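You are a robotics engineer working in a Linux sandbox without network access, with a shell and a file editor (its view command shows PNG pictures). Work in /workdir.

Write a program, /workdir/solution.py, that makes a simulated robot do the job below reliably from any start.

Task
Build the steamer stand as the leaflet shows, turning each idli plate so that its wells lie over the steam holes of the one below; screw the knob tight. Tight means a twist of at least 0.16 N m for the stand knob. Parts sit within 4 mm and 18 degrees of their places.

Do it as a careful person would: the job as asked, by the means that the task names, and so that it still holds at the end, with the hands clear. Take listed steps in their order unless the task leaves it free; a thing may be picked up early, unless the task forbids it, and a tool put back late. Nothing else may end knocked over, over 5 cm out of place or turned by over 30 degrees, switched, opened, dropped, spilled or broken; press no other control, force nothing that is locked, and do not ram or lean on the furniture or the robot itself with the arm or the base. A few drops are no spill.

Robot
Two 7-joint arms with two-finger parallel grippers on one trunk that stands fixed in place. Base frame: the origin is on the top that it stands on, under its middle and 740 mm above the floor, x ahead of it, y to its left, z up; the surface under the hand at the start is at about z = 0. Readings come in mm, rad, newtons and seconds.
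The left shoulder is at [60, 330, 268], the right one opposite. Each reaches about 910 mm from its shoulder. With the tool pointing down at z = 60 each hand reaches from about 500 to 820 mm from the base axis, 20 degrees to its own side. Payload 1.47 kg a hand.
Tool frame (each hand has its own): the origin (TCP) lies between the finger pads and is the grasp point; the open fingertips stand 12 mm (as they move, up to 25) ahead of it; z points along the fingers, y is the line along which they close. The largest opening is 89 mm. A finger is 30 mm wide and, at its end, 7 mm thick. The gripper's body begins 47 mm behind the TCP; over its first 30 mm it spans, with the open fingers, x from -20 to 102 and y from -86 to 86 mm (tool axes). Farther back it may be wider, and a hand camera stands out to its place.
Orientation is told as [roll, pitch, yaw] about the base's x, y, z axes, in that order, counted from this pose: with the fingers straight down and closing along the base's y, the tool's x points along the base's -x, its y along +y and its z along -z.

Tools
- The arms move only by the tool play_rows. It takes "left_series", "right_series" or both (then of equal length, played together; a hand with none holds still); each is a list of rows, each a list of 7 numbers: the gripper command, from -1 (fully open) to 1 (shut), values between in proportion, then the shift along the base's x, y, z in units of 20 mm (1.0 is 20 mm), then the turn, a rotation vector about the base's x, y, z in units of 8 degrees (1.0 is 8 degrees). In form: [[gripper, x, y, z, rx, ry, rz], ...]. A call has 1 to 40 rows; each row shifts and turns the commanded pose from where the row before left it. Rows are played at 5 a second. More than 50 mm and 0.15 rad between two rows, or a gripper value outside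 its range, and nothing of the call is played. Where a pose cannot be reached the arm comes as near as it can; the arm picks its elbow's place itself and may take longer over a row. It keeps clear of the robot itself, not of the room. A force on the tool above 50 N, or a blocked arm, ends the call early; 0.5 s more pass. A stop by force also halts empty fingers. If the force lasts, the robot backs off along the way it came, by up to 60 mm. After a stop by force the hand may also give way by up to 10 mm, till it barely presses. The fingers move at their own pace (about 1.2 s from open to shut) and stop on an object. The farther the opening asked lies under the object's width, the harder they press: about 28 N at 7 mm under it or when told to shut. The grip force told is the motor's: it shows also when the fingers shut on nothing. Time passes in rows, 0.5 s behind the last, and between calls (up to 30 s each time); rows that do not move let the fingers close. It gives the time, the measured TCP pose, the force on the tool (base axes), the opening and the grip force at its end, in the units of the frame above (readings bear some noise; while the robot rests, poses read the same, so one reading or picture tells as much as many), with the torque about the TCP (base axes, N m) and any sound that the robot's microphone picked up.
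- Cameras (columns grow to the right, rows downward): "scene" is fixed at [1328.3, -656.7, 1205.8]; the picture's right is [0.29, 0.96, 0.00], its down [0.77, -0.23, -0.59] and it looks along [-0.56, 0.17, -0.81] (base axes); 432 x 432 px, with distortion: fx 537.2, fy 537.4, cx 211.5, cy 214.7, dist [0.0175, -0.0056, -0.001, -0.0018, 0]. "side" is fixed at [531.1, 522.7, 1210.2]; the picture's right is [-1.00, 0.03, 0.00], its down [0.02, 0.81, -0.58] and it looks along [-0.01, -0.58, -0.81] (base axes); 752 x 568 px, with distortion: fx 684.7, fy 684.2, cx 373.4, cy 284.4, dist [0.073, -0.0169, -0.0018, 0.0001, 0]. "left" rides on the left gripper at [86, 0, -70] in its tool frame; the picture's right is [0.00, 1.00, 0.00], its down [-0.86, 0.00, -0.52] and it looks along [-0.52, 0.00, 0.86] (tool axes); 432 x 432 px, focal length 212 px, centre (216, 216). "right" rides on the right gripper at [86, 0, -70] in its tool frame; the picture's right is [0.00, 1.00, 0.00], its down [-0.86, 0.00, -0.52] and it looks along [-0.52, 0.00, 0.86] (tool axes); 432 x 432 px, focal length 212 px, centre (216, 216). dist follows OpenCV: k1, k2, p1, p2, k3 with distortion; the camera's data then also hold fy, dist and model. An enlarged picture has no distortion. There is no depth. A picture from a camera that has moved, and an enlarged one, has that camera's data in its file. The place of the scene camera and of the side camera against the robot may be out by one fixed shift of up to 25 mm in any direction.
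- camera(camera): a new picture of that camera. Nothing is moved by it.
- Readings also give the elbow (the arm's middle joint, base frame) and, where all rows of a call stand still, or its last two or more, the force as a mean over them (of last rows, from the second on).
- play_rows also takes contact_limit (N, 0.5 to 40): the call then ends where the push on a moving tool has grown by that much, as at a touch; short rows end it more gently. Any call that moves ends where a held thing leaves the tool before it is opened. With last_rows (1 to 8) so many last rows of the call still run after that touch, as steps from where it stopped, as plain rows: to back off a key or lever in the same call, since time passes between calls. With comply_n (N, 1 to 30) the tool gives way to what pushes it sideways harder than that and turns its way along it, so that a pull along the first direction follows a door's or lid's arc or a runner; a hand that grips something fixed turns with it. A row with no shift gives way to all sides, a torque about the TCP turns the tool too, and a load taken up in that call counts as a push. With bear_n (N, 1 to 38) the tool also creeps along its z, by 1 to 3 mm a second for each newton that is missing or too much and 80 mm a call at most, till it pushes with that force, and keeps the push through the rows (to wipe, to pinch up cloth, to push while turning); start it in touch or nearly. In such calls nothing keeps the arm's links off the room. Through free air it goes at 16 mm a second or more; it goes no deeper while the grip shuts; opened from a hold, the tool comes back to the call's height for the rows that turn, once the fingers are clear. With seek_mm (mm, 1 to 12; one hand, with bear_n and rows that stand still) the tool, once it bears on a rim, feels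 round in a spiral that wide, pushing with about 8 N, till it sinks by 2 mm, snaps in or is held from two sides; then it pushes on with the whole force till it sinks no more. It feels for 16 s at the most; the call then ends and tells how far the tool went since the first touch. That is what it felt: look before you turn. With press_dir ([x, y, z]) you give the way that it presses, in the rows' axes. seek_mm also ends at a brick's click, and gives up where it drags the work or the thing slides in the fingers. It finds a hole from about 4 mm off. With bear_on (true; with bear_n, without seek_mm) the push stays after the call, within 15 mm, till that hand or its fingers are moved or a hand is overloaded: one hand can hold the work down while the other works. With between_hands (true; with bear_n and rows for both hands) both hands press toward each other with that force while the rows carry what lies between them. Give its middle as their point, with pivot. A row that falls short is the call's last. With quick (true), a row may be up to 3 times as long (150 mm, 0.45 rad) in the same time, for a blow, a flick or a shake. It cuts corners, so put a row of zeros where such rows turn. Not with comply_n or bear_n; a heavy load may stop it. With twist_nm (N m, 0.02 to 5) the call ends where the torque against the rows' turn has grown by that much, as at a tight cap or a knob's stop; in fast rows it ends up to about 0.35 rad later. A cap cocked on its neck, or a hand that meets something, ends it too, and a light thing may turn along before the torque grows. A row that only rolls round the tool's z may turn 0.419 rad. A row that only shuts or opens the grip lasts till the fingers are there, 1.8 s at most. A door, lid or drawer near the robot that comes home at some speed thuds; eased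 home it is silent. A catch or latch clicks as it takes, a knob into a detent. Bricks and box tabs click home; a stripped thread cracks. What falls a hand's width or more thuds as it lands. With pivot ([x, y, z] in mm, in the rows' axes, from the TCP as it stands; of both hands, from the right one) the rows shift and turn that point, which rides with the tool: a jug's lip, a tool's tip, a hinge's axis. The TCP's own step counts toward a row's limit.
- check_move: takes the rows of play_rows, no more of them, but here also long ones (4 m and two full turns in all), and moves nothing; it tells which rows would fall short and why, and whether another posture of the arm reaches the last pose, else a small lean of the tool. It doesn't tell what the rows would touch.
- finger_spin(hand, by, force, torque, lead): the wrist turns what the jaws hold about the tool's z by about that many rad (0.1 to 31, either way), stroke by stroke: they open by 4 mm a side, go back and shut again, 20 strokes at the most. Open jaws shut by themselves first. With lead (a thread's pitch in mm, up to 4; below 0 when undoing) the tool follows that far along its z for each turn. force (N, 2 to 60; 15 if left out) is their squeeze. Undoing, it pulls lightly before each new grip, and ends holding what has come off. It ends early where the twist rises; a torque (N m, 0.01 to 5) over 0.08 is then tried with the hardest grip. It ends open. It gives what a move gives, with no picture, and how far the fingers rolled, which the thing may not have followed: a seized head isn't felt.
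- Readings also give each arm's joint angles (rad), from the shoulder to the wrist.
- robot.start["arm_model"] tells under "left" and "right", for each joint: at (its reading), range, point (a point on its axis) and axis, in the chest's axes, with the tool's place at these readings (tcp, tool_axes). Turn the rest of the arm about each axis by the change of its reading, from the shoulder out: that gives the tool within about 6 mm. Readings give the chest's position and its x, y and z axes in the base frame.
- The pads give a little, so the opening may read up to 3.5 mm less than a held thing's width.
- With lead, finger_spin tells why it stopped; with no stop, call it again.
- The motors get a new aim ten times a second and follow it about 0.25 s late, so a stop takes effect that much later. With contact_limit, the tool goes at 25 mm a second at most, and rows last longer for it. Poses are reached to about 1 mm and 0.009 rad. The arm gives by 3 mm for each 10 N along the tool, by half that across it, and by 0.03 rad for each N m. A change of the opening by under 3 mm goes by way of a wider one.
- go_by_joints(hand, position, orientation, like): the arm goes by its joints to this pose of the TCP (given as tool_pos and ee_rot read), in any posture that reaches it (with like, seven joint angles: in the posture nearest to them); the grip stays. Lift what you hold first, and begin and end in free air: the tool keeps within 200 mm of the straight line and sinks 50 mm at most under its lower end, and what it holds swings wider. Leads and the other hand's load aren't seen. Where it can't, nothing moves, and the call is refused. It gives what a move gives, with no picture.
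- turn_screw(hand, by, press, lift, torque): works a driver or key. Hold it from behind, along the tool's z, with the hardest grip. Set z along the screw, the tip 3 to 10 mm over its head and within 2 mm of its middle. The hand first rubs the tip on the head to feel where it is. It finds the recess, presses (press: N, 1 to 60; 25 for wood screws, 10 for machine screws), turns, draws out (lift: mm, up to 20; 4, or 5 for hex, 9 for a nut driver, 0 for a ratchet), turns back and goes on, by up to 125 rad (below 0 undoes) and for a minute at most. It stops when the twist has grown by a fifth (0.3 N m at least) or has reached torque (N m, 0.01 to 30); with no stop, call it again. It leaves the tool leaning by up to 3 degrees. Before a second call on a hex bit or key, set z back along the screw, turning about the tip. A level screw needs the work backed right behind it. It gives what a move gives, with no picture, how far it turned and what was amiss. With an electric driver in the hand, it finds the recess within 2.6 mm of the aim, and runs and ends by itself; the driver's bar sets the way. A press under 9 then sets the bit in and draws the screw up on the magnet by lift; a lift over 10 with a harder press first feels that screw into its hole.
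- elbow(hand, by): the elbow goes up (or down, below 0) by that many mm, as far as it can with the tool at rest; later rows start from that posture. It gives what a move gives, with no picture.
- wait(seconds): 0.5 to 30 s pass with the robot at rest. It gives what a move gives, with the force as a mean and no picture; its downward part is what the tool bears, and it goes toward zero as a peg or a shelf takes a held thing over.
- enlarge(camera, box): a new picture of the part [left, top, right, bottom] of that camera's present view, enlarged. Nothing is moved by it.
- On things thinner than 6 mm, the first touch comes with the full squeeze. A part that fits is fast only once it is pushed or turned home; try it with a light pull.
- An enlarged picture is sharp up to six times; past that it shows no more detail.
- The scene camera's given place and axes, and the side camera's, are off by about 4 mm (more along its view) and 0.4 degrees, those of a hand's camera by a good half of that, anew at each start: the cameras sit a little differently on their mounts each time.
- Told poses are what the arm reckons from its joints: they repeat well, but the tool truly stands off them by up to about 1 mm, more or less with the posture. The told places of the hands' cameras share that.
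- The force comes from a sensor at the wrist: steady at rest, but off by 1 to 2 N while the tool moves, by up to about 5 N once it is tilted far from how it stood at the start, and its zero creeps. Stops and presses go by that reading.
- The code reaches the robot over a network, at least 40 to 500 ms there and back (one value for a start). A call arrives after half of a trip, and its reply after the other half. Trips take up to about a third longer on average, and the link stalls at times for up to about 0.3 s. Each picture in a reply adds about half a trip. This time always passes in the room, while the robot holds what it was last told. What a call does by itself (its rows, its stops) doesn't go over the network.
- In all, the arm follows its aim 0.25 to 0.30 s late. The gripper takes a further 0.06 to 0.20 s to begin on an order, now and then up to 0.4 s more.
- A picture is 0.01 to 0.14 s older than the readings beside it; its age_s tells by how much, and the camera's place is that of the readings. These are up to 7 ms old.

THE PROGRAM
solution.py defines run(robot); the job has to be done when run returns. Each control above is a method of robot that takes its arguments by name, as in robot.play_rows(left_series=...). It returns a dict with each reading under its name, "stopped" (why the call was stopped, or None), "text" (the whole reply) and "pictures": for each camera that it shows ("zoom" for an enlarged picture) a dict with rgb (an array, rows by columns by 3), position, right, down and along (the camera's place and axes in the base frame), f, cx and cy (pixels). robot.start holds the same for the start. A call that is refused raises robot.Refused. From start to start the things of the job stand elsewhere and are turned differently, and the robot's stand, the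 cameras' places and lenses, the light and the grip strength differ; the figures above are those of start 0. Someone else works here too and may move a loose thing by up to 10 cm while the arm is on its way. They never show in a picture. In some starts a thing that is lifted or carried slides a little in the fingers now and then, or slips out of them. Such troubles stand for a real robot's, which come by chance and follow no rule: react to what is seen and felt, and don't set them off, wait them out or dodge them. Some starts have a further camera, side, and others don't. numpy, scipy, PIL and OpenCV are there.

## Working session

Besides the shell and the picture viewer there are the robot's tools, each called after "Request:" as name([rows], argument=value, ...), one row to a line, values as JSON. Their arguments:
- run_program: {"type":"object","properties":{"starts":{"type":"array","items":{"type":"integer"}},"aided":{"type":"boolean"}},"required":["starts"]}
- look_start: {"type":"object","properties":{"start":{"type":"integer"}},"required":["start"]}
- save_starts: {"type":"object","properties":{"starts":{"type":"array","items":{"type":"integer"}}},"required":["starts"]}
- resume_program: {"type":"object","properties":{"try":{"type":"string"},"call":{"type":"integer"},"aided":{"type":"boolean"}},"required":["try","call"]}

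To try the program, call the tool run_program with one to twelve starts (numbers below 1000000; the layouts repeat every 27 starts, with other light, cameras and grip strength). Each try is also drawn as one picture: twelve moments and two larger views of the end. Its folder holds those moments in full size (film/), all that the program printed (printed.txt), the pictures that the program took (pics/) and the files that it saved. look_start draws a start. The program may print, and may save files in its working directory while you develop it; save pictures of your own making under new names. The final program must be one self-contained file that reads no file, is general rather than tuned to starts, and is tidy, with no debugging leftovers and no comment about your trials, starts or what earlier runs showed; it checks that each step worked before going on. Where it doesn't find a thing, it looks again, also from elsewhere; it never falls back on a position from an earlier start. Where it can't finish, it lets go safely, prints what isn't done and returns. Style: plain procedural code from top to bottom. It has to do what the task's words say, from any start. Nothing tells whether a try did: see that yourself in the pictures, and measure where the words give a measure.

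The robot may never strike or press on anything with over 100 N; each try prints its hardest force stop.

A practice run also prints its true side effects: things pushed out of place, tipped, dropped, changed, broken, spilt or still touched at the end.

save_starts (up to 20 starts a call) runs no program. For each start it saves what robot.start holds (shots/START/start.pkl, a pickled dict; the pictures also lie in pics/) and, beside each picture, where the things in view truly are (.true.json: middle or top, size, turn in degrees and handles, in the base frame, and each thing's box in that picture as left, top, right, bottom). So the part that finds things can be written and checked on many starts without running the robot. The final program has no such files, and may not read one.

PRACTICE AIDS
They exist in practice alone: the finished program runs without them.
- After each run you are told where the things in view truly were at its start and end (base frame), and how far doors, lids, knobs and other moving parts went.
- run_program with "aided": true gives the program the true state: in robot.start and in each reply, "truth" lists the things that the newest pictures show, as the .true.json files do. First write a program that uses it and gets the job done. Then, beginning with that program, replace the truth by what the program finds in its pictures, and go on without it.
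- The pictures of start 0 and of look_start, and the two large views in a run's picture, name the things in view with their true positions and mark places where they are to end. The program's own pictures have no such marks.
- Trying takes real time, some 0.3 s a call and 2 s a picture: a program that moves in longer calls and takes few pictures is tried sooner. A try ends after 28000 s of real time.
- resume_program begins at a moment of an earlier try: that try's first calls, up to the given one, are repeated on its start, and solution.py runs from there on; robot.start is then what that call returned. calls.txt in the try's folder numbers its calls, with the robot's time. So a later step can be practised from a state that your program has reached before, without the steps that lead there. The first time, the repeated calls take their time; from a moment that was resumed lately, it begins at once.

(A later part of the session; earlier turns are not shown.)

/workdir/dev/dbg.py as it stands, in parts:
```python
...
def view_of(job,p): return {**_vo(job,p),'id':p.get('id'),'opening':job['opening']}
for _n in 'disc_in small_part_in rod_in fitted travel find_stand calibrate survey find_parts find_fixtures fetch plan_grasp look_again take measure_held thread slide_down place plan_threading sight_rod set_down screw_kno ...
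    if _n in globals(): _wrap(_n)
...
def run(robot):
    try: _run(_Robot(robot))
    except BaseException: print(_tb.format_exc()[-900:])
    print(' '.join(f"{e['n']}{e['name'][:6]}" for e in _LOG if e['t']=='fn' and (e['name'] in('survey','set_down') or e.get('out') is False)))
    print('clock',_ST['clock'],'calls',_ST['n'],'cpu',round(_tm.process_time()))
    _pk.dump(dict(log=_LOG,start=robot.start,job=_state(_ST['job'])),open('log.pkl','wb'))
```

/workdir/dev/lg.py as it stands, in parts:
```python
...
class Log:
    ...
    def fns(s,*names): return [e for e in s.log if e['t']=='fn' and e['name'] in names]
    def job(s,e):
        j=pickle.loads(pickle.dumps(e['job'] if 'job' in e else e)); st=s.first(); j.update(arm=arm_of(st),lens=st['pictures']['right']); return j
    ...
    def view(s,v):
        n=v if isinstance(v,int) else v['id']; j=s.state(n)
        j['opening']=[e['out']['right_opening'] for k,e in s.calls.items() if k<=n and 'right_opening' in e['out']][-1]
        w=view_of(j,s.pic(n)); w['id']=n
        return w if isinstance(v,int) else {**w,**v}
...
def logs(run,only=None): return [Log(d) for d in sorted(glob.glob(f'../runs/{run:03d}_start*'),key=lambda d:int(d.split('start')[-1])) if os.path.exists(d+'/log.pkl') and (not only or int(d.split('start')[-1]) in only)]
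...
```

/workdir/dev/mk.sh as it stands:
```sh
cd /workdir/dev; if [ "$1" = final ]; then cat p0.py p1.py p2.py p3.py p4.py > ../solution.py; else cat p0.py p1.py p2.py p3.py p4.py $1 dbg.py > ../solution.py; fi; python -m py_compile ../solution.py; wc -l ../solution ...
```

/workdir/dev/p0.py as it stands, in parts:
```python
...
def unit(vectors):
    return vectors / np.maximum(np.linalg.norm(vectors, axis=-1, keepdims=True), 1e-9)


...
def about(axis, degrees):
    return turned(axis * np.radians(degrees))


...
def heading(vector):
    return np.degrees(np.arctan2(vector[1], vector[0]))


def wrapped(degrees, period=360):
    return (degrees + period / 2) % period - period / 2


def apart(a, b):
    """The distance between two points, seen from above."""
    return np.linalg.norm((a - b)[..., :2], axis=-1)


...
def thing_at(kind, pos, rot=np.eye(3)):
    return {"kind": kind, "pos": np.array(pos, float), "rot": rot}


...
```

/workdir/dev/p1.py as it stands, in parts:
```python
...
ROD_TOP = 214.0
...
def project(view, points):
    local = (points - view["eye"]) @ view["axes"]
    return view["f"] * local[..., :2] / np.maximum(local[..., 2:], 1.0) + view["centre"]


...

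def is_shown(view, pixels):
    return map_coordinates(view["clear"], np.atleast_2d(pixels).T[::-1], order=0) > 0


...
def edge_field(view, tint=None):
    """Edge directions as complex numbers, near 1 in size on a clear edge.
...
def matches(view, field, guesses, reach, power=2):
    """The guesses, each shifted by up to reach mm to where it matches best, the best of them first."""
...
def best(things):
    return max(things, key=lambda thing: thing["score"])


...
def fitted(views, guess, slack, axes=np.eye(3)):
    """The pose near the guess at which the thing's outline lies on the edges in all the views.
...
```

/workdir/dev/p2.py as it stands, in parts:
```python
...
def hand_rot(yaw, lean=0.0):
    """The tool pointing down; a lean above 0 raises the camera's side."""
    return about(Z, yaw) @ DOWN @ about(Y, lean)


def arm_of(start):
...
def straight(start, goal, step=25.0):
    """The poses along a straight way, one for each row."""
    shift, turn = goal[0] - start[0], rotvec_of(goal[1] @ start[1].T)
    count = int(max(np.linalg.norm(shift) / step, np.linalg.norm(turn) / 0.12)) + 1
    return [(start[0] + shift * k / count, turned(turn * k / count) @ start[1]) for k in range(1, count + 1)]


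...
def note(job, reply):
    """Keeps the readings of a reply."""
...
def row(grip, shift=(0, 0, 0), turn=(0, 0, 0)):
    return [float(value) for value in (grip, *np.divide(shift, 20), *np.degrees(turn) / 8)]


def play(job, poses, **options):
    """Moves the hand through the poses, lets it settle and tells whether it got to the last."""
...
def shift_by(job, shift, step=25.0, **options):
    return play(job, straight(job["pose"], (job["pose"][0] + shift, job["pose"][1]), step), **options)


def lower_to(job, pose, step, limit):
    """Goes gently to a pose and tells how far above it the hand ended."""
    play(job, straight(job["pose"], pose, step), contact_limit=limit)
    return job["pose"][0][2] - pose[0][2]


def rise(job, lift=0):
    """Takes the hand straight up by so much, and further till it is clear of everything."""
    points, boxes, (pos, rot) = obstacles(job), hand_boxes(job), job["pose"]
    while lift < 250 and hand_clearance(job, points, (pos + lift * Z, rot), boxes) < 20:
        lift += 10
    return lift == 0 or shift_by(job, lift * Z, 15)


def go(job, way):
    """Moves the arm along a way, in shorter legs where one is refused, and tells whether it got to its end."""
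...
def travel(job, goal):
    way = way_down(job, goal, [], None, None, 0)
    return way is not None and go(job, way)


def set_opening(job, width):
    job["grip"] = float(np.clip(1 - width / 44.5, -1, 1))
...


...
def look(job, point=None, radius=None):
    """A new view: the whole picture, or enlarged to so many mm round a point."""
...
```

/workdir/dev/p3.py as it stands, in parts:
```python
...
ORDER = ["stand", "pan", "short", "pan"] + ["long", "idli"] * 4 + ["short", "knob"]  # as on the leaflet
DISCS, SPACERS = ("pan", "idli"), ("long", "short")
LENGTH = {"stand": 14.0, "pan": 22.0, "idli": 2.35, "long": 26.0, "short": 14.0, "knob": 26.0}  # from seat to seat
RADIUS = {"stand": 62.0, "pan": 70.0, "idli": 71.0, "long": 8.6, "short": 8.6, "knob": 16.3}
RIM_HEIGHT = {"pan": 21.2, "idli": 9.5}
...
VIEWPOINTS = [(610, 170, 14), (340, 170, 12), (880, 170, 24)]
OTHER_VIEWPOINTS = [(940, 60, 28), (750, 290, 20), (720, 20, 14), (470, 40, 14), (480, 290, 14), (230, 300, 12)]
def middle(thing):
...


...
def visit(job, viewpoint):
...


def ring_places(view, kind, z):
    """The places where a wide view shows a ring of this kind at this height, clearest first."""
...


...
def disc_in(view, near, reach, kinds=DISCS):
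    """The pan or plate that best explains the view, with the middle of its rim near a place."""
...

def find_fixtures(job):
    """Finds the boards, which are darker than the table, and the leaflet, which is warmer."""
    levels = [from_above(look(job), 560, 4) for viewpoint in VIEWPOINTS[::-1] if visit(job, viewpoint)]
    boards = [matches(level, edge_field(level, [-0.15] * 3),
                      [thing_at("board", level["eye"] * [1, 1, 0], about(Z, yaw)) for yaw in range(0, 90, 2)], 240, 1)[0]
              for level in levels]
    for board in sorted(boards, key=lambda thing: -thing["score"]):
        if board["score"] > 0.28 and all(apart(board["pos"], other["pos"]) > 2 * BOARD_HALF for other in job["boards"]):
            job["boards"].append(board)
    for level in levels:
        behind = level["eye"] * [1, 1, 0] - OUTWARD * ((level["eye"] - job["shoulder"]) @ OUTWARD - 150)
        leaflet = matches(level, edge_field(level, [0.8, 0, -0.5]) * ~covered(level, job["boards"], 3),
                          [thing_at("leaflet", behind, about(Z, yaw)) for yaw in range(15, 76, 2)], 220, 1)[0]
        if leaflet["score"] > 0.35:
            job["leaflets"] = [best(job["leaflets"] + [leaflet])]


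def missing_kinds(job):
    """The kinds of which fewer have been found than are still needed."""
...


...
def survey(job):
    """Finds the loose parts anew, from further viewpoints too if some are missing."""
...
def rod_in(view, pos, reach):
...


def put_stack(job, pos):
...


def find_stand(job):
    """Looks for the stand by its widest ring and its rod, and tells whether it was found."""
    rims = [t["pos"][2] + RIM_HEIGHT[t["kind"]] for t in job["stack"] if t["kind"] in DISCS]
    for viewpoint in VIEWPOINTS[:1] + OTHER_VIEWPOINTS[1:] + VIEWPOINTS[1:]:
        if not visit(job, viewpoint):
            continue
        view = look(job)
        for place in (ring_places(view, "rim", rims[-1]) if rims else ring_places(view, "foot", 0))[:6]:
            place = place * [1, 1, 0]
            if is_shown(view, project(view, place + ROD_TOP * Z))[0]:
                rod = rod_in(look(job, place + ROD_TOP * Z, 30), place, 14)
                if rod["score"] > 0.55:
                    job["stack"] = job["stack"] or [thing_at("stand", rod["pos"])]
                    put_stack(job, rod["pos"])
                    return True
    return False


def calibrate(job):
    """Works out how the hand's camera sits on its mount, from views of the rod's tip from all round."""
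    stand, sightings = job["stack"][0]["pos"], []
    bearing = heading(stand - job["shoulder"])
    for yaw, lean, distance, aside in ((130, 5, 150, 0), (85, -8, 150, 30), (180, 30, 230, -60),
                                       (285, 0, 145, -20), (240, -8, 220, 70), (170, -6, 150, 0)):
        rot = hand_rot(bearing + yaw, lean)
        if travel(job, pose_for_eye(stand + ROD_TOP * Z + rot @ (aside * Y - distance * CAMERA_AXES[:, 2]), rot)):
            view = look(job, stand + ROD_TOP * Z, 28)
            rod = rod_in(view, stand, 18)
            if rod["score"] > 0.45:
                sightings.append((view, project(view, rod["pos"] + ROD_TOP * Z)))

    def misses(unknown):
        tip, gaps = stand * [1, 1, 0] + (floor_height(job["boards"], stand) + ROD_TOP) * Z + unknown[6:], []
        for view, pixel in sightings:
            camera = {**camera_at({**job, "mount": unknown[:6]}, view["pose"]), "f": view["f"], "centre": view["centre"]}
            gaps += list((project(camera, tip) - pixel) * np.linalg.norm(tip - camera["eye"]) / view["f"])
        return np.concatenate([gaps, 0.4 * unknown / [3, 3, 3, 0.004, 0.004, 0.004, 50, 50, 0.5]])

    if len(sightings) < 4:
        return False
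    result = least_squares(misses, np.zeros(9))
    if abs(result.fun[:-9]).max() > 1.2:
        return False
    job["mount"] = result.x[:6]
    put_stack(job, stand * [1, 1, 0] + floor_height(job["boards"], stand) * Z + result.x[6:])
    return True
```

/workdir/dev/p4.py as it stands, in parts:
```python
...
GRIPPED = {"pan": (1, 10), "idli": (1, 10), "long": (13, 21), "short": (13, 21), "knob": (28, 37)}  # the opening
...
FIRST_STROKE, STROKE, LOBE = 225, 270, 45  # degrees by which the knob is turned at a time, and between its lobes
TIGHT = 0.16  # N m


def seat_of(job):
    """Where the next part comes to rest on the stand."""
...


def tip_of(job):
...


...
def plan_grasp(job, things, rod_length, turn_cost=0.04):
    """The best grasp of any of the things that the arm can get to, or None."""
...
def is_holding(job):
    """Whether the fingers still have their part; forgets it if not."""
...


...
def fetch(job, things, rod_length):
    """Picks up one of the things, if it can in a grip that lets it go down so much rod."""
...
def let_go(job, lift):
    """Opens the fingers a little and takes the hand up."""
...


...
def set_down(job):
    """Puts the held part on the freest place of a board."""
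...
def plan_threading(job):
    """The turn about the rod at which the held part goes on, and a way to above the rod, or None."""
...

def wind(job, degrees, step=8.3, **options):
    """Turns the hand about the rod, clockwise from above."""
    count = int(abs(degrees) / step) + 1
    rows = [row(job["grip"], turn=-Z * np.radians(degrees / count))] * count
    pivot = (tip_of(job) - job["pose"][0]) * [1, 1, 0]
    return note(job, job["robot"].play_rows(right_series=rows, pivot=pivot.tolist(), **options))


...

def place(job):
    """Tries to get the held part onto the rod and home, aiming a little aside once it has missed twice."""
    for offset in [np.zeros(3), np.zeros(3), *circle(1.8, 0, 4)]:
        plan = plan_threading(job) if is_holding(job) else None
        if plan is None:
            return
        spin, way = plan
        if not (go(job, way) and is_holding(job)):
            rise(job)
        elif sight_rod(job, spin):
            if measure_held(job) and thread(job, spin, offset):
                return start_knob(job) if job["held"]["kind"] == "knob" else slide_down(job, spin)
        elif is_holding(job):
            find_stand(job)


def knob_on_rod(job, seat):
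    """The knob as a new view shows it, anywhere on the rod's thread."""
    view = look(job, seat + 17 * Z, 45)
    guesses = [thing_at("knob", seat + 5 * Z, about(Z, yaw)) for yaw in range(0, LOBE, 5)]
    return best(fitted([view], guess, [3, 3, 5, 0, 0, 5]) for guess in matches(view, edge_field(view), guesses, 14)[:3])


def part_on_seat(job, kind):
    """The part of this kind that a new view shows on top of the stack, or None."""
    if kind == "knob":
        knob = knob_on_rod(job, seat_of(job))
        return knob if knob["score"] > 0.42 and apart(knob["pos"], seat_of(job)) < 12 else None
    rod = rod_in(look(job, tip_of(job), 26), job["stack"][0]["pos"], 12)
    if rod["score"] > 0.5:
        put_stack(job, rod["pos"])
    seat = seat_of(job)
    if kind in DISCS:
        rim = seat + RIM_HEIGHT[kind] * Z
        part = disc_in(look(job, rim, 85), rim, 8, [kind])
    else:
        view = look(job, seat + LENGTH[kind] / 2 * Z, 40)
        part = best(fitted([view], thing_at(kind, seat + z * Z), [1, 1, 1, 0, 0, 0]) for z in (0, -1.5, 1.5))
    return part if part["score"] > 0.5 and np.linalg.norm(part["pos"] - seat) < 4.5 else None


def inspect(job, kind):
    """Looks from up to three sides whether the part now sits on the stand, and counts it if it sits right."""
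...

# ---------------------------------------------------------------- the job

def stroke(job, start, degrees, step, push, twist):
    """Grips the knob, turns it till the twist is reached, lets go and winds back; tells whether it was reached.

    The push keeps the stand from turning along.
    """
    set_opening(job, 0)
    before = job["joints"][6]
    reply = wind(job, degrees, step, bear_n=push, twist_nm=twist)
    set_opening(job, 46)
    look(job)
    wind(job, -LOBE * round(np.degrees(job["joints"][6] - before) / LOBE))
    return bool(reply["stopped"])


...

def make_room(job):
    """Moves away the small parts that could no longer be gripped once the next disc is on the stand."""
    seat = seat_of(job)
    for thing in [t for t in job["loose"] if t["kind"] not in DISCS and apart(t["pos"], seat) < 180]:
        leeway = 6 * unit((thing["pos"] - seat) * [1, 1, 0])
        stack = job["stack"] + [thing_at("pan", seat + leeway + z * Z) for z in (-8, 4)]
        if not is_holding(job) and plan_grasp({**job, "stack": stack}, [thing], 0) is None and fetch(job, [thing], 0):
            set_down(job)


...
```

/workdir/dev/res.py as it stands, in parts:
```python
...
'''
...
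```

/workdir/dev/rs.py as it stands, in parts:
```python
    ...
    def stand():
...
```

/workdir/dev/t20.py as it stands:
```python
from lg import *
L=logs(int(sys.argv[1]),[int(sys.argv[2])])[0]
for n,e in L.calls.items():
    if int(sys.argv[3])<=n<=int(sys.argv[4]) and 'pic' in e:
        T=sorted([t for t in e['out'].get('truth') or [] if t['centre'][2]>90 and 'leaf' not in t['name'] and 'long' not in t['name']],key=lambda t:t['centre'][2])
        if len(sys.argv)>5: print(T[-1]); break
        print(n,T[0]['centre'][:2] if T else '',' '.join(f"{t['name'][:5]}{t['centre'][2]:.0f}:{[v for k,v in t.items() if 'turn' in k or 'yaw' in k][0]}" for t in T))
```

```bash
cd /workdir/dev && python - <<'E'
s=open('p1.py').read()
s=s.replace('''def is_shown(view, pixels):''','''def crossing(views, points):
    """The place nearest to the lines from each view's eye through its point."""
    across = [np.eye(3) - np.outer(*[unit(point - view["eye"])] * 2) for view, point in zip(views, points)]
    return np.linalg.solve(sum(across), sum(matrix @ point for matrix, point in zip(across, points)))


def is_shown(view, pixels):''')
open('p1.py','w').write(s)
s=open('p4.py').read()
old=s[s.index('def wind(job, degrees'):s.index('def place(job):')]
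new='''def wind(job, degrees, step, **options):
    """Turns the hand clockwise, seen from above, and gives the reply."""
    count = int(abs(degrees) / step) + 1
    rows = [row(job["grip"], turn=-Z * np.radians(degrees / count))] * count
    return note(job, job["robot"].play_rows(right_series=rows, **options))


def start_knob(job):
    """Turns the knob far enough for its thread to take, and lets it go."""
    wind(job, FIRST_STROKE, 8.3, bear_n=5, twist_nm=0.12, pivot=(tip_of(job) - job["pose"][0]).tolist())
    let_go(job, 50)


'''
s=s.replace(old,new)
old=s[s.index('def knob_on_rod(job, seat):'):s.index('    rod = rod_in(look(job, tip_of(job), 26), job["stack"][0]["pos"], 12)\n    if rod["score"] > 0.5:')]
new='''def knob_in(view, pos):
    """The upright knob that best explains the view near a place."""
    guesses = [thing_at("knob", pos, about(Z, yaw)) for yaw in range(0, LOBE, 5)]
    return best(fitted([view], guess, [3, 3, 5, 0, 0, 5]) for guess in matches(view, edge_field(view), guesses, 14)[:3])


def part_on_seat(job, kind):
    """The part of this kind that a new view shows on top of the stack, or None."""
    if kind == "knob":
        knob = knob_in(look(job, tip_of(job) + 7 * Z, 45), tip_of(job) - 6 * Z)
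        return knob if knob["score"] > 0.42 and apart(knob["pos"], seat_of(job)) < 10 else None
'''
s=s.replace(old,new)
old=s[s.index('def stroke(job, start'):s.index('def make_room(job):')]
new='''def sight_knob(job, yaw):
    """Measures the knob on the rod from two opposite sides, and tells whether it was seen from both."""
    knob = job["stack"][-1]
    views = [look(job, middle(knob), 45) for turn in (180, 0) if travel(job, (knob["pos"] + 80 * Z, hand_rot(yaw - turn)))]
    found = [knob_in(view, knob["pos"]) for view in views]
    if sum(thing["score"] > 0.4 for thing in found) < 2:
        return False
    pos = crossing(views, [thing["pos"] + 20 * Z for thing in found]) - 20 * Z
    put_stack(job, np.append(pos[:2], job["stack"][0]["pos"][2]))
    knob.update(pos=pos, rot=found[1]["rot"])
    return True


def stroke(job, degrees, step, push, twist):
    """Grips the knob, turns it till it resists by that twist, lets go and winds back.

    The push keeps the stand from turning along. Gives whether it stopped early, and the twist that it ended on.
    """
    knob = job["stack"][-1]
    set_opening(job, 0)
    before = job["joints"][6]
    reply = wind(job, degrees, step, bear_n=push, twist_nm=twist)
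    done = np.degrees(job["joints"][6] - before)
    knob["pos"] = knob["pos"] - PITCH * done / 360 * Z
    set_opening(job, 48)
    look(job)
    wind(job, -LOBE * round(done / LOBE), 23)
    shift_by(job, knob["pos"] + 33 * Z - job["pose"][0])
    return bool(reply["stopped"])


def tighten(job):
    knob = job["stack"][-1]
    yaw = heading(knob["pos"] - job["shoulder"]) + STROKE / 2 - 180
    set_opening(job, 48)
    if not sight_knob(job, yaw):
        return False
    start = knob["pos"] + 33 * Z, hand_rot(yaw + wrapped(heading(knob["rot"][:, 0]) + LOBE / 2 - yaw, LOBE))
    play(job, straight(job["pose"], (start[0] + 25 * Z, start[1])))
    lower_to(job, start, 4, 5)
    for _ in range(15):
        if stroke(job, STROKE, 8.3, 6, 0.1):
            break
    for twist in (0.2, 0.3):
        stroke(job, 45, 1.5, 20, twist)
    rise(job, 45)
    sight_knob(job, yaw)
    print(knob["pos"], seat_of(job))


'''
s=s.replace(old,new)
s=s.replace("TIGHT = 0.16  # N m\n","PITCH = 1.25  # of the rod's thread\nTIGHT = 0.16  # N m\n")
open('p4.py','w').write(s)
s=open('dbg.py').read()
s=s.replace("knob_on_rod","knob_in sight_knob")
open('dbg.py','w').write(s)
E
printf '    rise(job, 45)\n    tighten(job)\n' > b1.py; python res.py 15 111 393 b1.py && sh mk.sh rs.py
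```

```text
1471 ../solution.py
```

Request:
resume_program(try="015_start111", call=392, aided=true)

```text
start 111: the program ran to its end; ended at 694 s after 73 calls; force stops 0; side effects: none; picture: runs/017_start111/film.png
truly, at the start (base frame, mm): steamer stand middle [537.0, -359.0, 107.0], turned 139.0 degrees; dhokla pan middle [869.0, -524.0, 23.0], turned 109.0 degrees; short spacer middle [801.0, -342.0, 7.0], turned 169.0 degrees; dhokla pan middle [780.0, -700.0, 23.0], turned -50.0 degrees; long spacer middle [617.0, -286.0, 13.0], turned 48.0 degrees; idli plate middle [586.0, -548.0, 24.0], turned 147.0 degrees; long spacer middle [676.0, -415.0, 25.0], turned 54.0 degrees; idli plate middle [328.0, -276.0, 24.0], turned -177.0 degrees; long spacer middle [415.0, -435.0, 13.0], turned 79.0 degrees; idli plate middle [135.0, -178.0, 23.0], turned 115.0 degrees; long spacer middle [669.0, -215.0, 13.0], turned -179.0 degrees; idli plate middle [313.0, -7.0, 24.0], turned 55.0 degrees; short spacer middle [565.0, -111.0, 7.0], turned 158.0 degrees; stand knob middle [456.0, -176.0, 25.0], turned -58.0 degrees; steamer stand leaflet middle [305.0, -635.0, 133.0], turned 135.0 degrees; plate board middle [333.0, -156.0, 6.0], turned 133.0 degrees
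truly, at the end (base frame, mm): steamer stand middle [544.0, -363.0, 107.0], turned 136.0 degrees; dhokla pan middle [544.0, -364.0, 61.0], turned 105.0 degrees; short spacer middle [545.0, -364.0, 190.0], turned 172.0 degrees; dhokla pan middle [544.0, -364.0, 25.0], turned -52.0 degrees; idli plate middle [544.0, -364.0, 98.0], turned 148.0 degrees; idli plate middle [545.0, -364.0, 152.0], turned 147.0 degrees; idli plate middle [544.0, -364.0, 181.0], turned 86.0 degrees; idli plate middle [261.0, -7.0, 22.0], turned 51.0 degrees; stand knob middle [544.0, -363.0, 214.0], turned 169.0 degrees; pan board middle [707.0, -545.0, 6.0], turned 137.0 degrees; plate board middle [333.0, -156.0, 6.0], turned 133.0 degrees; steamer stand leaflet middle [305.0, -635.0, 133.0], turned 135.0 degrees
[ 544.21369645 -364.14945105  201.42886399] [ 544.21369645 -364.14945105  225.22303545]
401stroke 407stroke 413stroke 419stroke 425stroke 431stroke 437stroke
clock 694.0 calls 466 cpu 1
```

```bash
cd /workdir/dev; python tr.py 17 111 394 466 | grep -E 'twist|knob' | cut -c1-230; python t20.py 17 111 394 466 | awk '{print $1,$2,$3,$(NF-6),$(NF-2),$(NF-1),$NF}'; python tr.py 17 111 444 450 | grep -v '^  '| cut -c1-120
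```

```text
  395 sight_knob True 
  399 knob_in knob (539.4,-362.7,207.7) tilt 0 s0.63 
  399 knob_in knob (540.1,-363.5,206.5) tilt 0 s0.69 
403 568s play 33 bear_n=6 twist_n=0.1 (541.1,-361.2,239.4) F(0.3,2.2,5.2) T 0.02 j7 2.431 o 32.7 
409 582s play 33 bear_n=6 twist_n=0.1 (541.2,-363.1,238.6) F(2.8,1.4,5.9) T 0.01 j7 2.426 o 32.7 
415 597s play 33 bear_n=6 twist_n=0.1 (539.8,-363.7,238.4) F(-0.2,-1.3,5.7) T 0.01 j7 2.436 o 32.7 
421 612s play 33 bear_n=6 twist_n=0.1 (539.4,-364.0,237.3) F(-2.5,-2.3,5.3) T 0.03 j7 2.436 o 32.7 
427 627s play 33 bear_n=6 twist_n=0.1 (539.2,-364.2,235.7) F(-1.0,-2.1,5.9) T 0.02 j7 2.429 o 32.7 
433 642s play 33 bear_n=6 twist_n=0.1 (539.2,-364.7,235.9) F(-3.5,-1.2,6.6) T 0.02 j7 2.433 o 32.7 
439 656s play 33 bear_n=6 twist_n=0.1 (539.1,-364.7,234.4) F(-3.3,-2.4,5.8) T -0.01 j7 2.431 o 32.7 
445 665s play 33 bear_n=6 twist_n=0.1 (539.9,-363.7,234.4) F(0.2,-1.7,0.4) T -0.14 j7 -1.723 o 32.7 stopped in row 6 (right hand): the torque grew by the amount
451 672s play 31 bear_n=20 twist_n=0.2 (540.8,-362.6,233.9) F(0.4,-0.1,0.4) T -0.04 j7 -2.464 o 31.5 stopped in row 3 (right hand): the torque grew by the amount
457 681s play 31 bear_n=20 twist_n=0.3 (543.0,-361.7,233.7) F(-0.3,-0.4,0.5) T -0.06 j7 -2.203 o 32.1 stopped in row 12 (right hand): the torque grew by the amoun
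  462 sight_knob True 
  466 knob_in knob (544.2,-363.8,201.0) tilt 0 s0.66 
  466 knob_in knob (544.7,-364.9,200.2) tilt 0 s0.66 
397 [539.0, -362.0] steam107:138.0 181:89.0 short190:175.0 stand221:-54.0
399 [539.0, -362.0] steam107:138.0 181:89.0 short190:175.0 stand221:-54.0
405 [540.0, -362.0] steam107:137.0 181:88.0 short190:174.0 stand220:36.0
411 [541.0, -364.0] steam107:136.0 181:87.0 short190:173.0 stand219:126.0
417 [541.0, -364.0] steam107:136.0 181:86.0 short190:173.0 stand218:-143.0
423 [540.0, -364.0] steam107:135.0 181:86.0 short190:173.0 stand217:-53.0
429 [540.0, -364.0] steam107:135.0 181:86.0 short190:172.0 stand216:37.0
435 [540.0, -364.0] steam107:135.0 181:86.0 short190:172.0 stand215:127.0
441 [540.0, -364.0] steam107:134.0 181:85.0 short190:172.0 stand214:-143.0
447 [540.0, -365.0] steam107:141.0 181:91.0 short190:177.0 stand214:-175.0
453 [542.0, -364.0] steam107:139.0 181:89.0 short190:175.0 stand214:-177.0
459 [544.0, -364.0] steam107:136.0 181:86.0 short190:172.0 stand214:169.0
464 [544.0, -364.0] steam107:136.0 181:86.0 short190:172.0 stand214:169.0
466 [544.0, -364.0] steam107:136.0 181:86.0 short190:172.0 stand214:169.0
444 663s play 1 (539.8,-363.2,234.6) F(1.7,0.1,0.1) o 32.7 
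445 665s play 33 bear_n=6 twist_n=0.1 (539.9,-363.7,234.4) F(0.2,-1.7,0.4) T -0.14 j7 -1.723 o 32.7 stopped in row 6 (ri
446 666s play 1 (540.2,-362.7,234.3) F(0.4,-0.2,0.0) T -0.02 j7 -1.73 o 48.0 
447 camera
448 668s play 2 (540.3,-362.7,234.2) F(0.7,-0.4,-0.5) T -0.01 j7 -2.513 o 48.0 
449 668s play 2 (539.2,-363.7,233.9) F(0.6,-0.7,-0.1) T -0.02 j7 -2.517 o 48.0 
450 670s play 1 (539.2,-363.7,233.9) F(0.3,-0.7,0.0) o 32.1 
```

```bash
cd /workdir/dev && python - <<'E'
s=open('p4.py').read()
s=s.replace('''    for twist in (0.2, 0.3):
        stroke(job, 45, 1.5, 20, twist)
    rise(job, 45)
''','''    idle = job["robot"].wait(seconds=0.5)["right_ft_torque"][2]
    set_opening(job, 0)
    for _ in range(14):
        r = wind(job, 4, 1.5, bear_n=20)
        twist = r["right_ft_torque"][2] - idle
        T = job["robot"].camera(camera="right")["truth"]
        print(round(twist, 2), r["right_force"], r["right_opening"], r["right_joint angles"][6], [t["yaw"] for t in T if t["name"] in ("steamer stand", "stand knob")], [l for l in r["text"].split("\\n") if "heard" in l or "sound" in l])
        if twist > 0.36:
            break
    let_go(job, 60)
''').replace("    set_opening(job, 48)\n    look(job)\n","    set_opening(job, 48)\n")
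open('p4.py','w').write(s)
E
sh mk.sh rs.py
```

```text
1477 ../solution.py
```

Request:
resume_program(try="015_start111", call=392, aided=true)

```text
start 111: the program ran to its end; ended at 695 s after 68 calls; force stops 0; side effects: none; picture: runs/018_start111/film.png
truly, at the start (base frame, mm): steamer stand middle [537.0, -359.0, 107.0], turned 139.0 degrees; dhokla pan middle [869.0, -524.0, 23.0], turned 109.0 degrees; short spacer middle [801.0, -342.0, 7.0], turned 169.0 degrees; dhokla pan middle [780.0, -700.0, 23.0], turned -50.0 degrees; long spacer middle [617.0, -286.0, 13.0], turned 48.0 degrees; idli plate middle [586.0, -548.0, 24.0], turned 147.0 degrees; long spacer middle [676.0, -415.0, 25.0], turned 54.0 degrees; idli plate middle [328.0, -276.0, 24.0], turned -177.0 degrees; long spacer middle [415.0, -435.0, 13.0], turned 79.0 degrees; idli plate middle [135.0, -178.0, 23.0], turned 115.0 degrees; long spacer middle [669.0, -215.0, 13.0], turned -179.0 degrees; idli plate middle [313.0, -7.0, 24.0], turned 55.0 degrees; short spacer middle [565.0, -111.0, 7.0], turned 158.0 degrees; stand knob middle [456.0, -176.0, 25.0], turned -58.0 degrees; steamer stand leaflet middle [305.0, -635.0, 133.0], turned 135.0 degrees; plate board middle [333.0, -156.0, 6.0], turned 133.0 degrees
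truly, at the end (base frame, mm): steamer stand middle [543.0, -363.0, 107.0], turned 127.0 degrees; dhokla pan middle [543.0, -364.0, 61.0], turned 97.0 degrees; short spacer middle [544.0, -364.0, 190.0], turned 164.0 degrees; dhokla pan middle [543.0, -364.0, 25.0], turned -61.0 degrees; idli plate middle [543.0, -364.0, 98.0], turned 140.0 degrees; idli plate middle [543.0, -364.0, 152.0], turned 139.0 degrees; idli plate middle [543.0, -363.0, 181.0], turned 78.0 degrees; idli plate middle [261.0, -7.0, 22.0], turned 51.0 degrees; stand knob middle [543.0, -363.0, 214.0], turned 161.0 degrees; pan board middle [707.0, -545.0, 6.0], turned 137.0 degrees; plate board middle [333.0, -156.0, 6.0], turned 133.0 degrees; steamer stand leaflet middle [305.0, -635.0, 133.0], turned 135.0 degrees
0.14 [-6.5, 1.8, 20.4] 32.1 -2.386 [130.0, 179.0] []
0.17 [-4.0, 0.9, 19.2] 32.1 -2.318 [129.0, 175.0] []
0.25 [-3.6, 1.1, 19.5] 32.1 -2.246 [129.0, 171.0] []
0.27 [-3.8, 0.7, 19.2] 32.1 -2.182 [129.0, 167.0] []
0.27 [-4.1, 1.3, 19.0] 32.1 -2.11 [129.0, 163.0] []
0.45 [-0.5, 0.5, 17.7] 32.1 -2.042 [128.0, 161.0] []
[ 543.35956325 -363.75803524  201.21070573] [ 543.35956325 -363.75803524  225.22303545]
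401stroke 406stroke 411stroke 416stroke 421stroke 426stroke 431stroke 456rise
clock 695.2 calls 461 cpu 1
```

```bash
cd /workdir/dev
python - <<'E'
s=open('p4.py').read()
old=s[s.index('# ---------------------------------------------------------------- the job'):]
new='''# ---------------------------------------------------------------- screwing the knob tight

def sight_knob(job, yaw):
    """Measures the knob on the rod from two opposite sides, and tells whether it was seen from both."""
    knob = job["stack"][-1]
    views = [look(job, middle(knob), 45) for turn in (180, 0) if travel(job, (knob["pos"] + 80 * Z, hand_rot(yaw - turn)))]
    found = [knob_in(view, knob["pos"]) for view in views]
    if sum(thing["score"] > 0.4 for thing in found) < 2:
        return False
    pos = crossing(views, [thing["pos"] + 20 * Z for thing in found]) - 20 * Z
    put_stack(job, np.append(pos[:2], job["stack"][0]["pos"][2]))
    knob.update(pos=pos, rot=found[1]["rot"])
    return True


def knob_gap(job):
    """How far the knob is above the spacer under it."""
    return job["stack"][-1]["pos"][2] + LENGTH["knob"] - seat_of(job)[2]


def grip_knob(job):
    set_opening(job, 0)
    return GRIPPED["knob"][0] < job["opening"] < GRIPPED["knob"][1]


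def stroke(job):
    """Grips the knob, turns it, lets go and winds back; tells whether it ran freely all the way."""
    knob, before = job["stack"][-1], job["joints"][6]
    # The push keeps the stand from turning along.
    free = grip_knob(job) and not wind(job, STROKE, 8.3, bear_n=6, twist_nm=0.09)["stopped"]
    done = np.degrees(job["joints"][6] - before)
    knob["pos"] = knob["pos"] - PITCH * done / 360 * Z
    set_opening(job, KNOB_OPENING)
    wind(job, -LOBE * round(done / LOBE), 23)
    shift_by(job, knob["pos"] + KNOB_GRIP - job["pose"][0])
    return free


def twist_home(job):
    """Turns the knob on in small steps, pressing hard, and gives the twist that it then bears."""
    idle, twist = job["robot"].wait(seconds=0.5)["right_ft_torque"][2], 0.0
    if grip_knob(job):
        for _ in range(25):
            twist = wind(job, 4, 1.5, bear_n=20)["right_ft_torque"][2] - idle
            if twist > 1.45 * TIGHT:
                break
    return twist


def tighten(job):
    """Screws the knob down and tight, and tells whether it measures so."""
    knob = job["stack"][-1]
    yaw = heading(knob["pos"] - job["shoulder"]) + STROKE / 2 - 180
    set_opening(job, KNOB_OPENING)
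    for aside in (0, -25, -50, 0):
        if not sight_knob(job, yaw + aside):
            continue
        pos, rot = knob["pos"] + KNOB_GRIP, hand_rot(yaw + wrapped(heading(knob["rot"][:, 0]) + LOBE / 2 - yaw, LOBE))
        twist = 0.0
        if play(job, straight(job["pose"], (pos + 25 * Z, rot))) and lower_to(job, (pos, rot), 4, 5) < 2:
            for _ in range(10):
                if not stroke(job):
                    break
            if knob_gap(job) < 3.5:
                twist = twist_home(job)
        set_opening(job, KNOB_OPENING)
        rise(job, 60)
        if twist > 1.2 * TIGHT and sight_knob(job, yaw + aside) and knob_gap(job) < 3.5:
            print(f"The knob is tight, at {twist:.2f} N m.")
            return True
    return False


# ---------------------------------------------------------------- the job

def look_round(job):
    """Finds the stand and the loose parts anew, with an empty hand."""
    rise(job)
    set_opening(job, 89)
    find_stand(job)
    survey(job)


def hemmed_in(job):
    """The small parts that could no longer be gripped once the next disc is on the stand."""
    seat, things = seat_of(job), []
    for thing in job["loose"]:
        if thing["kind"] not in DISCS and apart(thing["pos"], seat) < 180:
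            leeway = 6 * unit((thing["pos"] - seat) * [1, 1, 0])
            stack = job["stack"] + [thing_at("pan", seat + leeway + z * Z) for z in (-8, 4)]
            if plan_grasp({**job, "stack": stack}, [thing], 0) is None:
                things.append(thing)
    return things


def make_room(job):
    """Moves away the small parts that the next disc would hem in."""
    for _ in range(4):
        things = hemmed_in(job)
        if not things or is_holding(job):
            return
        if fetch(job, things, 0):
            set_down(job)
        else:
            look_round(job)


def add_part(job, kind):
    """Gets a part of this kind onto the stand, and tells whether it did."""
    count = len(job["stack"])
    for _ in range(8):
        rod_length = tip_of(job)[2] - seat_of(job)[2]
        rise(job)
        fetched = not is_holding(job) and fetch(job, [t for t in job["loose"] if t["kind"] == kind], rod_length)
        ready = fetched and plan_threading(job) is not None
        if ready:
            place(job)
        if is_holding(job):
            set_down(job)
        if is_holding(job):
            return False
        if ready:
            inspect(job, kind)
        if len(job["stack"]) > count:
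            return True
        if missing_kinds(job) or not fetched:
            look_round(job)
    return False


def build(job):
    """Does the job and gives the steps that are left undone."""
    for viewpoints in (VIEWPOINTS[::-1], OTHER_VIEWPOINTS):
        if len(job["boards"]) < 2 or not job["leaflets"]:
            find_fixtures(job, viewpoints)
    if not any(find_stand(job) and calibrate(job) for _ in range(3)):
        return ["finding the stand, and all that follows"]
    survey(job)
    for kind in ORDER[1:]:
        if kind in DISCS:
            make_room(job)
        if not add_part(job, kind):
            return [f"putting on the {NAMES[kind]}" for kind in ORDER[len(job["stack"]):]]
    return [] if tighten(job) else ["screwing the knob tight"]


def withdraw(job):
    """Puts down what the hand still holds, and takes the hand clear."""
    rise(job)
    if is_holding(job) and visit(job, VIEWPOINTS[1]):
        set_down(job)
    if is_holding(job):
        lower_to(job, (job["pose"][0] * [1, 1, 0], job["pose"][1]), 5, 3)
        let_go(job, 80)
    visit(job, VIEWPOINTS[0])


def begin(robot):
    """Raises both hands, parks the left one and returns the state of the job."""
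    job = {"robot": robot, "arm": arm_of(robot.start), "lens": robot.start["pictures"]["right"], "mount": np.zeros(6),
           "grip": -1.0, "held": None, "boards": [], "leaflets": [], "loose": [], "stack": [], "misses": []}
    job["shoulder"] = job["arm"]["points"][0]
    left, right = np.array(robot.start["left_tool_pos"]), np.array(robot.start["right_tool_pos"])
    note(job, robot.play_rows(
        left_series=[row(-1, Z * (340 - left[2]) / 4)] * 4 + [row(-1, (380 - left) * [1, 1, 0] / 12, 0.05 * Z)] * 12,
        right_series=[row(-1, Z * (350 - right[2]) / 4)] * 4 + [row(-1)] * 12))
    return job


def run(robot):
    job = begin(robot)
    try:
        undone = build(job)
    except robot.Refused as refusal:
        undone = [f"all after part {len(job['stack'])} of {len(ORDER)}, since the robot refused a call ({refusal})"]
    withdraw(job)
    print("Not done: " + "; ".join(undone) + "." if undone else "The steamer stand is built.")
'''
s=s.replace(old,new)
s=s.replace("PITCH = 1.25  # of the rod's thread\n","PITCH = 1.25  # of the rod's thread\nKNOB_GRIP, KNOB_OPENING = 33 * Z, 48  # where the TCP is while the knob is screwed, and the opening between strokes\n")
open('p4.py','w').write(s)

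s=open('p3.py').read()
s=s.replace('''def find_fixtures(job):''','''def find_fixtures(job, viewpoints):''').replace("for viewpoint in VIEWPOINTS[::-1] if visit(job, viewpoint)]","for viewpoint in viewpoints if visit(job, viewpoint)]")
s=s.replace('''DISCS, SPACERS = ("pan", "idli"), ("long", "short")
''','''NAMES = {"pan": "dhokla pan", "idli": "idli plate", "long": "long spacer", "short": "short spacer", "knob": "knob"}
DISCS, SPACERS = ("pan", "idli"), ("long", "short")
''')
old=s[s.index('def find_stand(job):'):s.index('def calibrate(job):')]
new='''def measure_turn(job, plate):
    """Brings the turn of a plate on the stand up to date."""
    rim = plate["pos"] + RIM_HEIGHT["idli"] * Z
    found = disc_in(look(job, rim, 85), rim, 8, ["idli"])
    if found["score"] > 0.5:
        plate["rot"] = found["rot"]


def find_stand(job):
    """Looks for the stand by its widest ring and its rod, and tells whether it was found."""
    top = next((thing for thing in job["stack"][::-1] if thing["kind"] in DISCS), None)
    ring = ("rim", top["pos"][2] + RIM_HEIGHT[top["kind"]]) if top else ("foot", 0)
    for viewpoint in VIEWPOINTS[:1] + OTHER_VIEWPOINTS[1:] + VIEWPOINTS[1:]:
        if not visit(job, viewpoint):
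            continue
        view = look(job)
        for place in [place * [1, 1, 0] for place in ring_places(view, *ring)[:6]]:
            if not is_shown(view, project(view, place + ROD_TOP * Z))[0]:
                continue
            rod = rod_in(look(job, place + ROD_TOP * Z, 30), place, 14)
            if rod["score"] > 0.55:
                job["stack"] = job["stack"] or [thing_at("stand", rod["pos"])]
                put_stack(job, rod["pos"])
                if top and top["kind"] == "idli":
                    measure_turn(job, top)
                return True
    return False


'''
s=s.replace(old,new); open('p3.py','w').write(s)
s=open('dbg.py').read()
s=s.replace("knob_in sight_knob","knob_in sight_knob twist_home look_round").replace("e.get('out') is False)","(e.get('out') is False and e['name'] not in('stroke','rise','travel')))")
open('dbg.py','w').write(s)
E
sh mk.sh; cat > t21.py <<'E'
from lg import *
# knob score when absent (views of the top short spacer's inspection) and present
for run in (13,15):
  for L in logs(run):
    for e in L.fns('part_on_seat'):
        j=L.job(e)
        if len(j['stack'])>=12:
            v=L.view(e['end']); k=knob_in(v,tip_of(j)-6*Z); print(run,L.name,e['args'][1],round(k['score'],2),k['pos'])
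E
python t21.py
```

```text
1538 ../solution.py
13 81 short 0.21 [ 505.51 -394.83  207.27]
13 81 knob 0.49 [ 506.15 -403.51  206.31]
13 81 knob 0.37 [ 499.6  -407.36  206.46]
13 81 knob 0.52 [ 501.59 -396.7   206.23]
15 111 short 0.23 [ 537.99 -367.68  207.55]
15 111 knob 0.68 [ 539.4  -361.88  207.48]
15 113 short 0.25 [ 494.15 -331.2   208.03]
15 113 knob 0.7 [ 487.66 -333.95  206.86]
```

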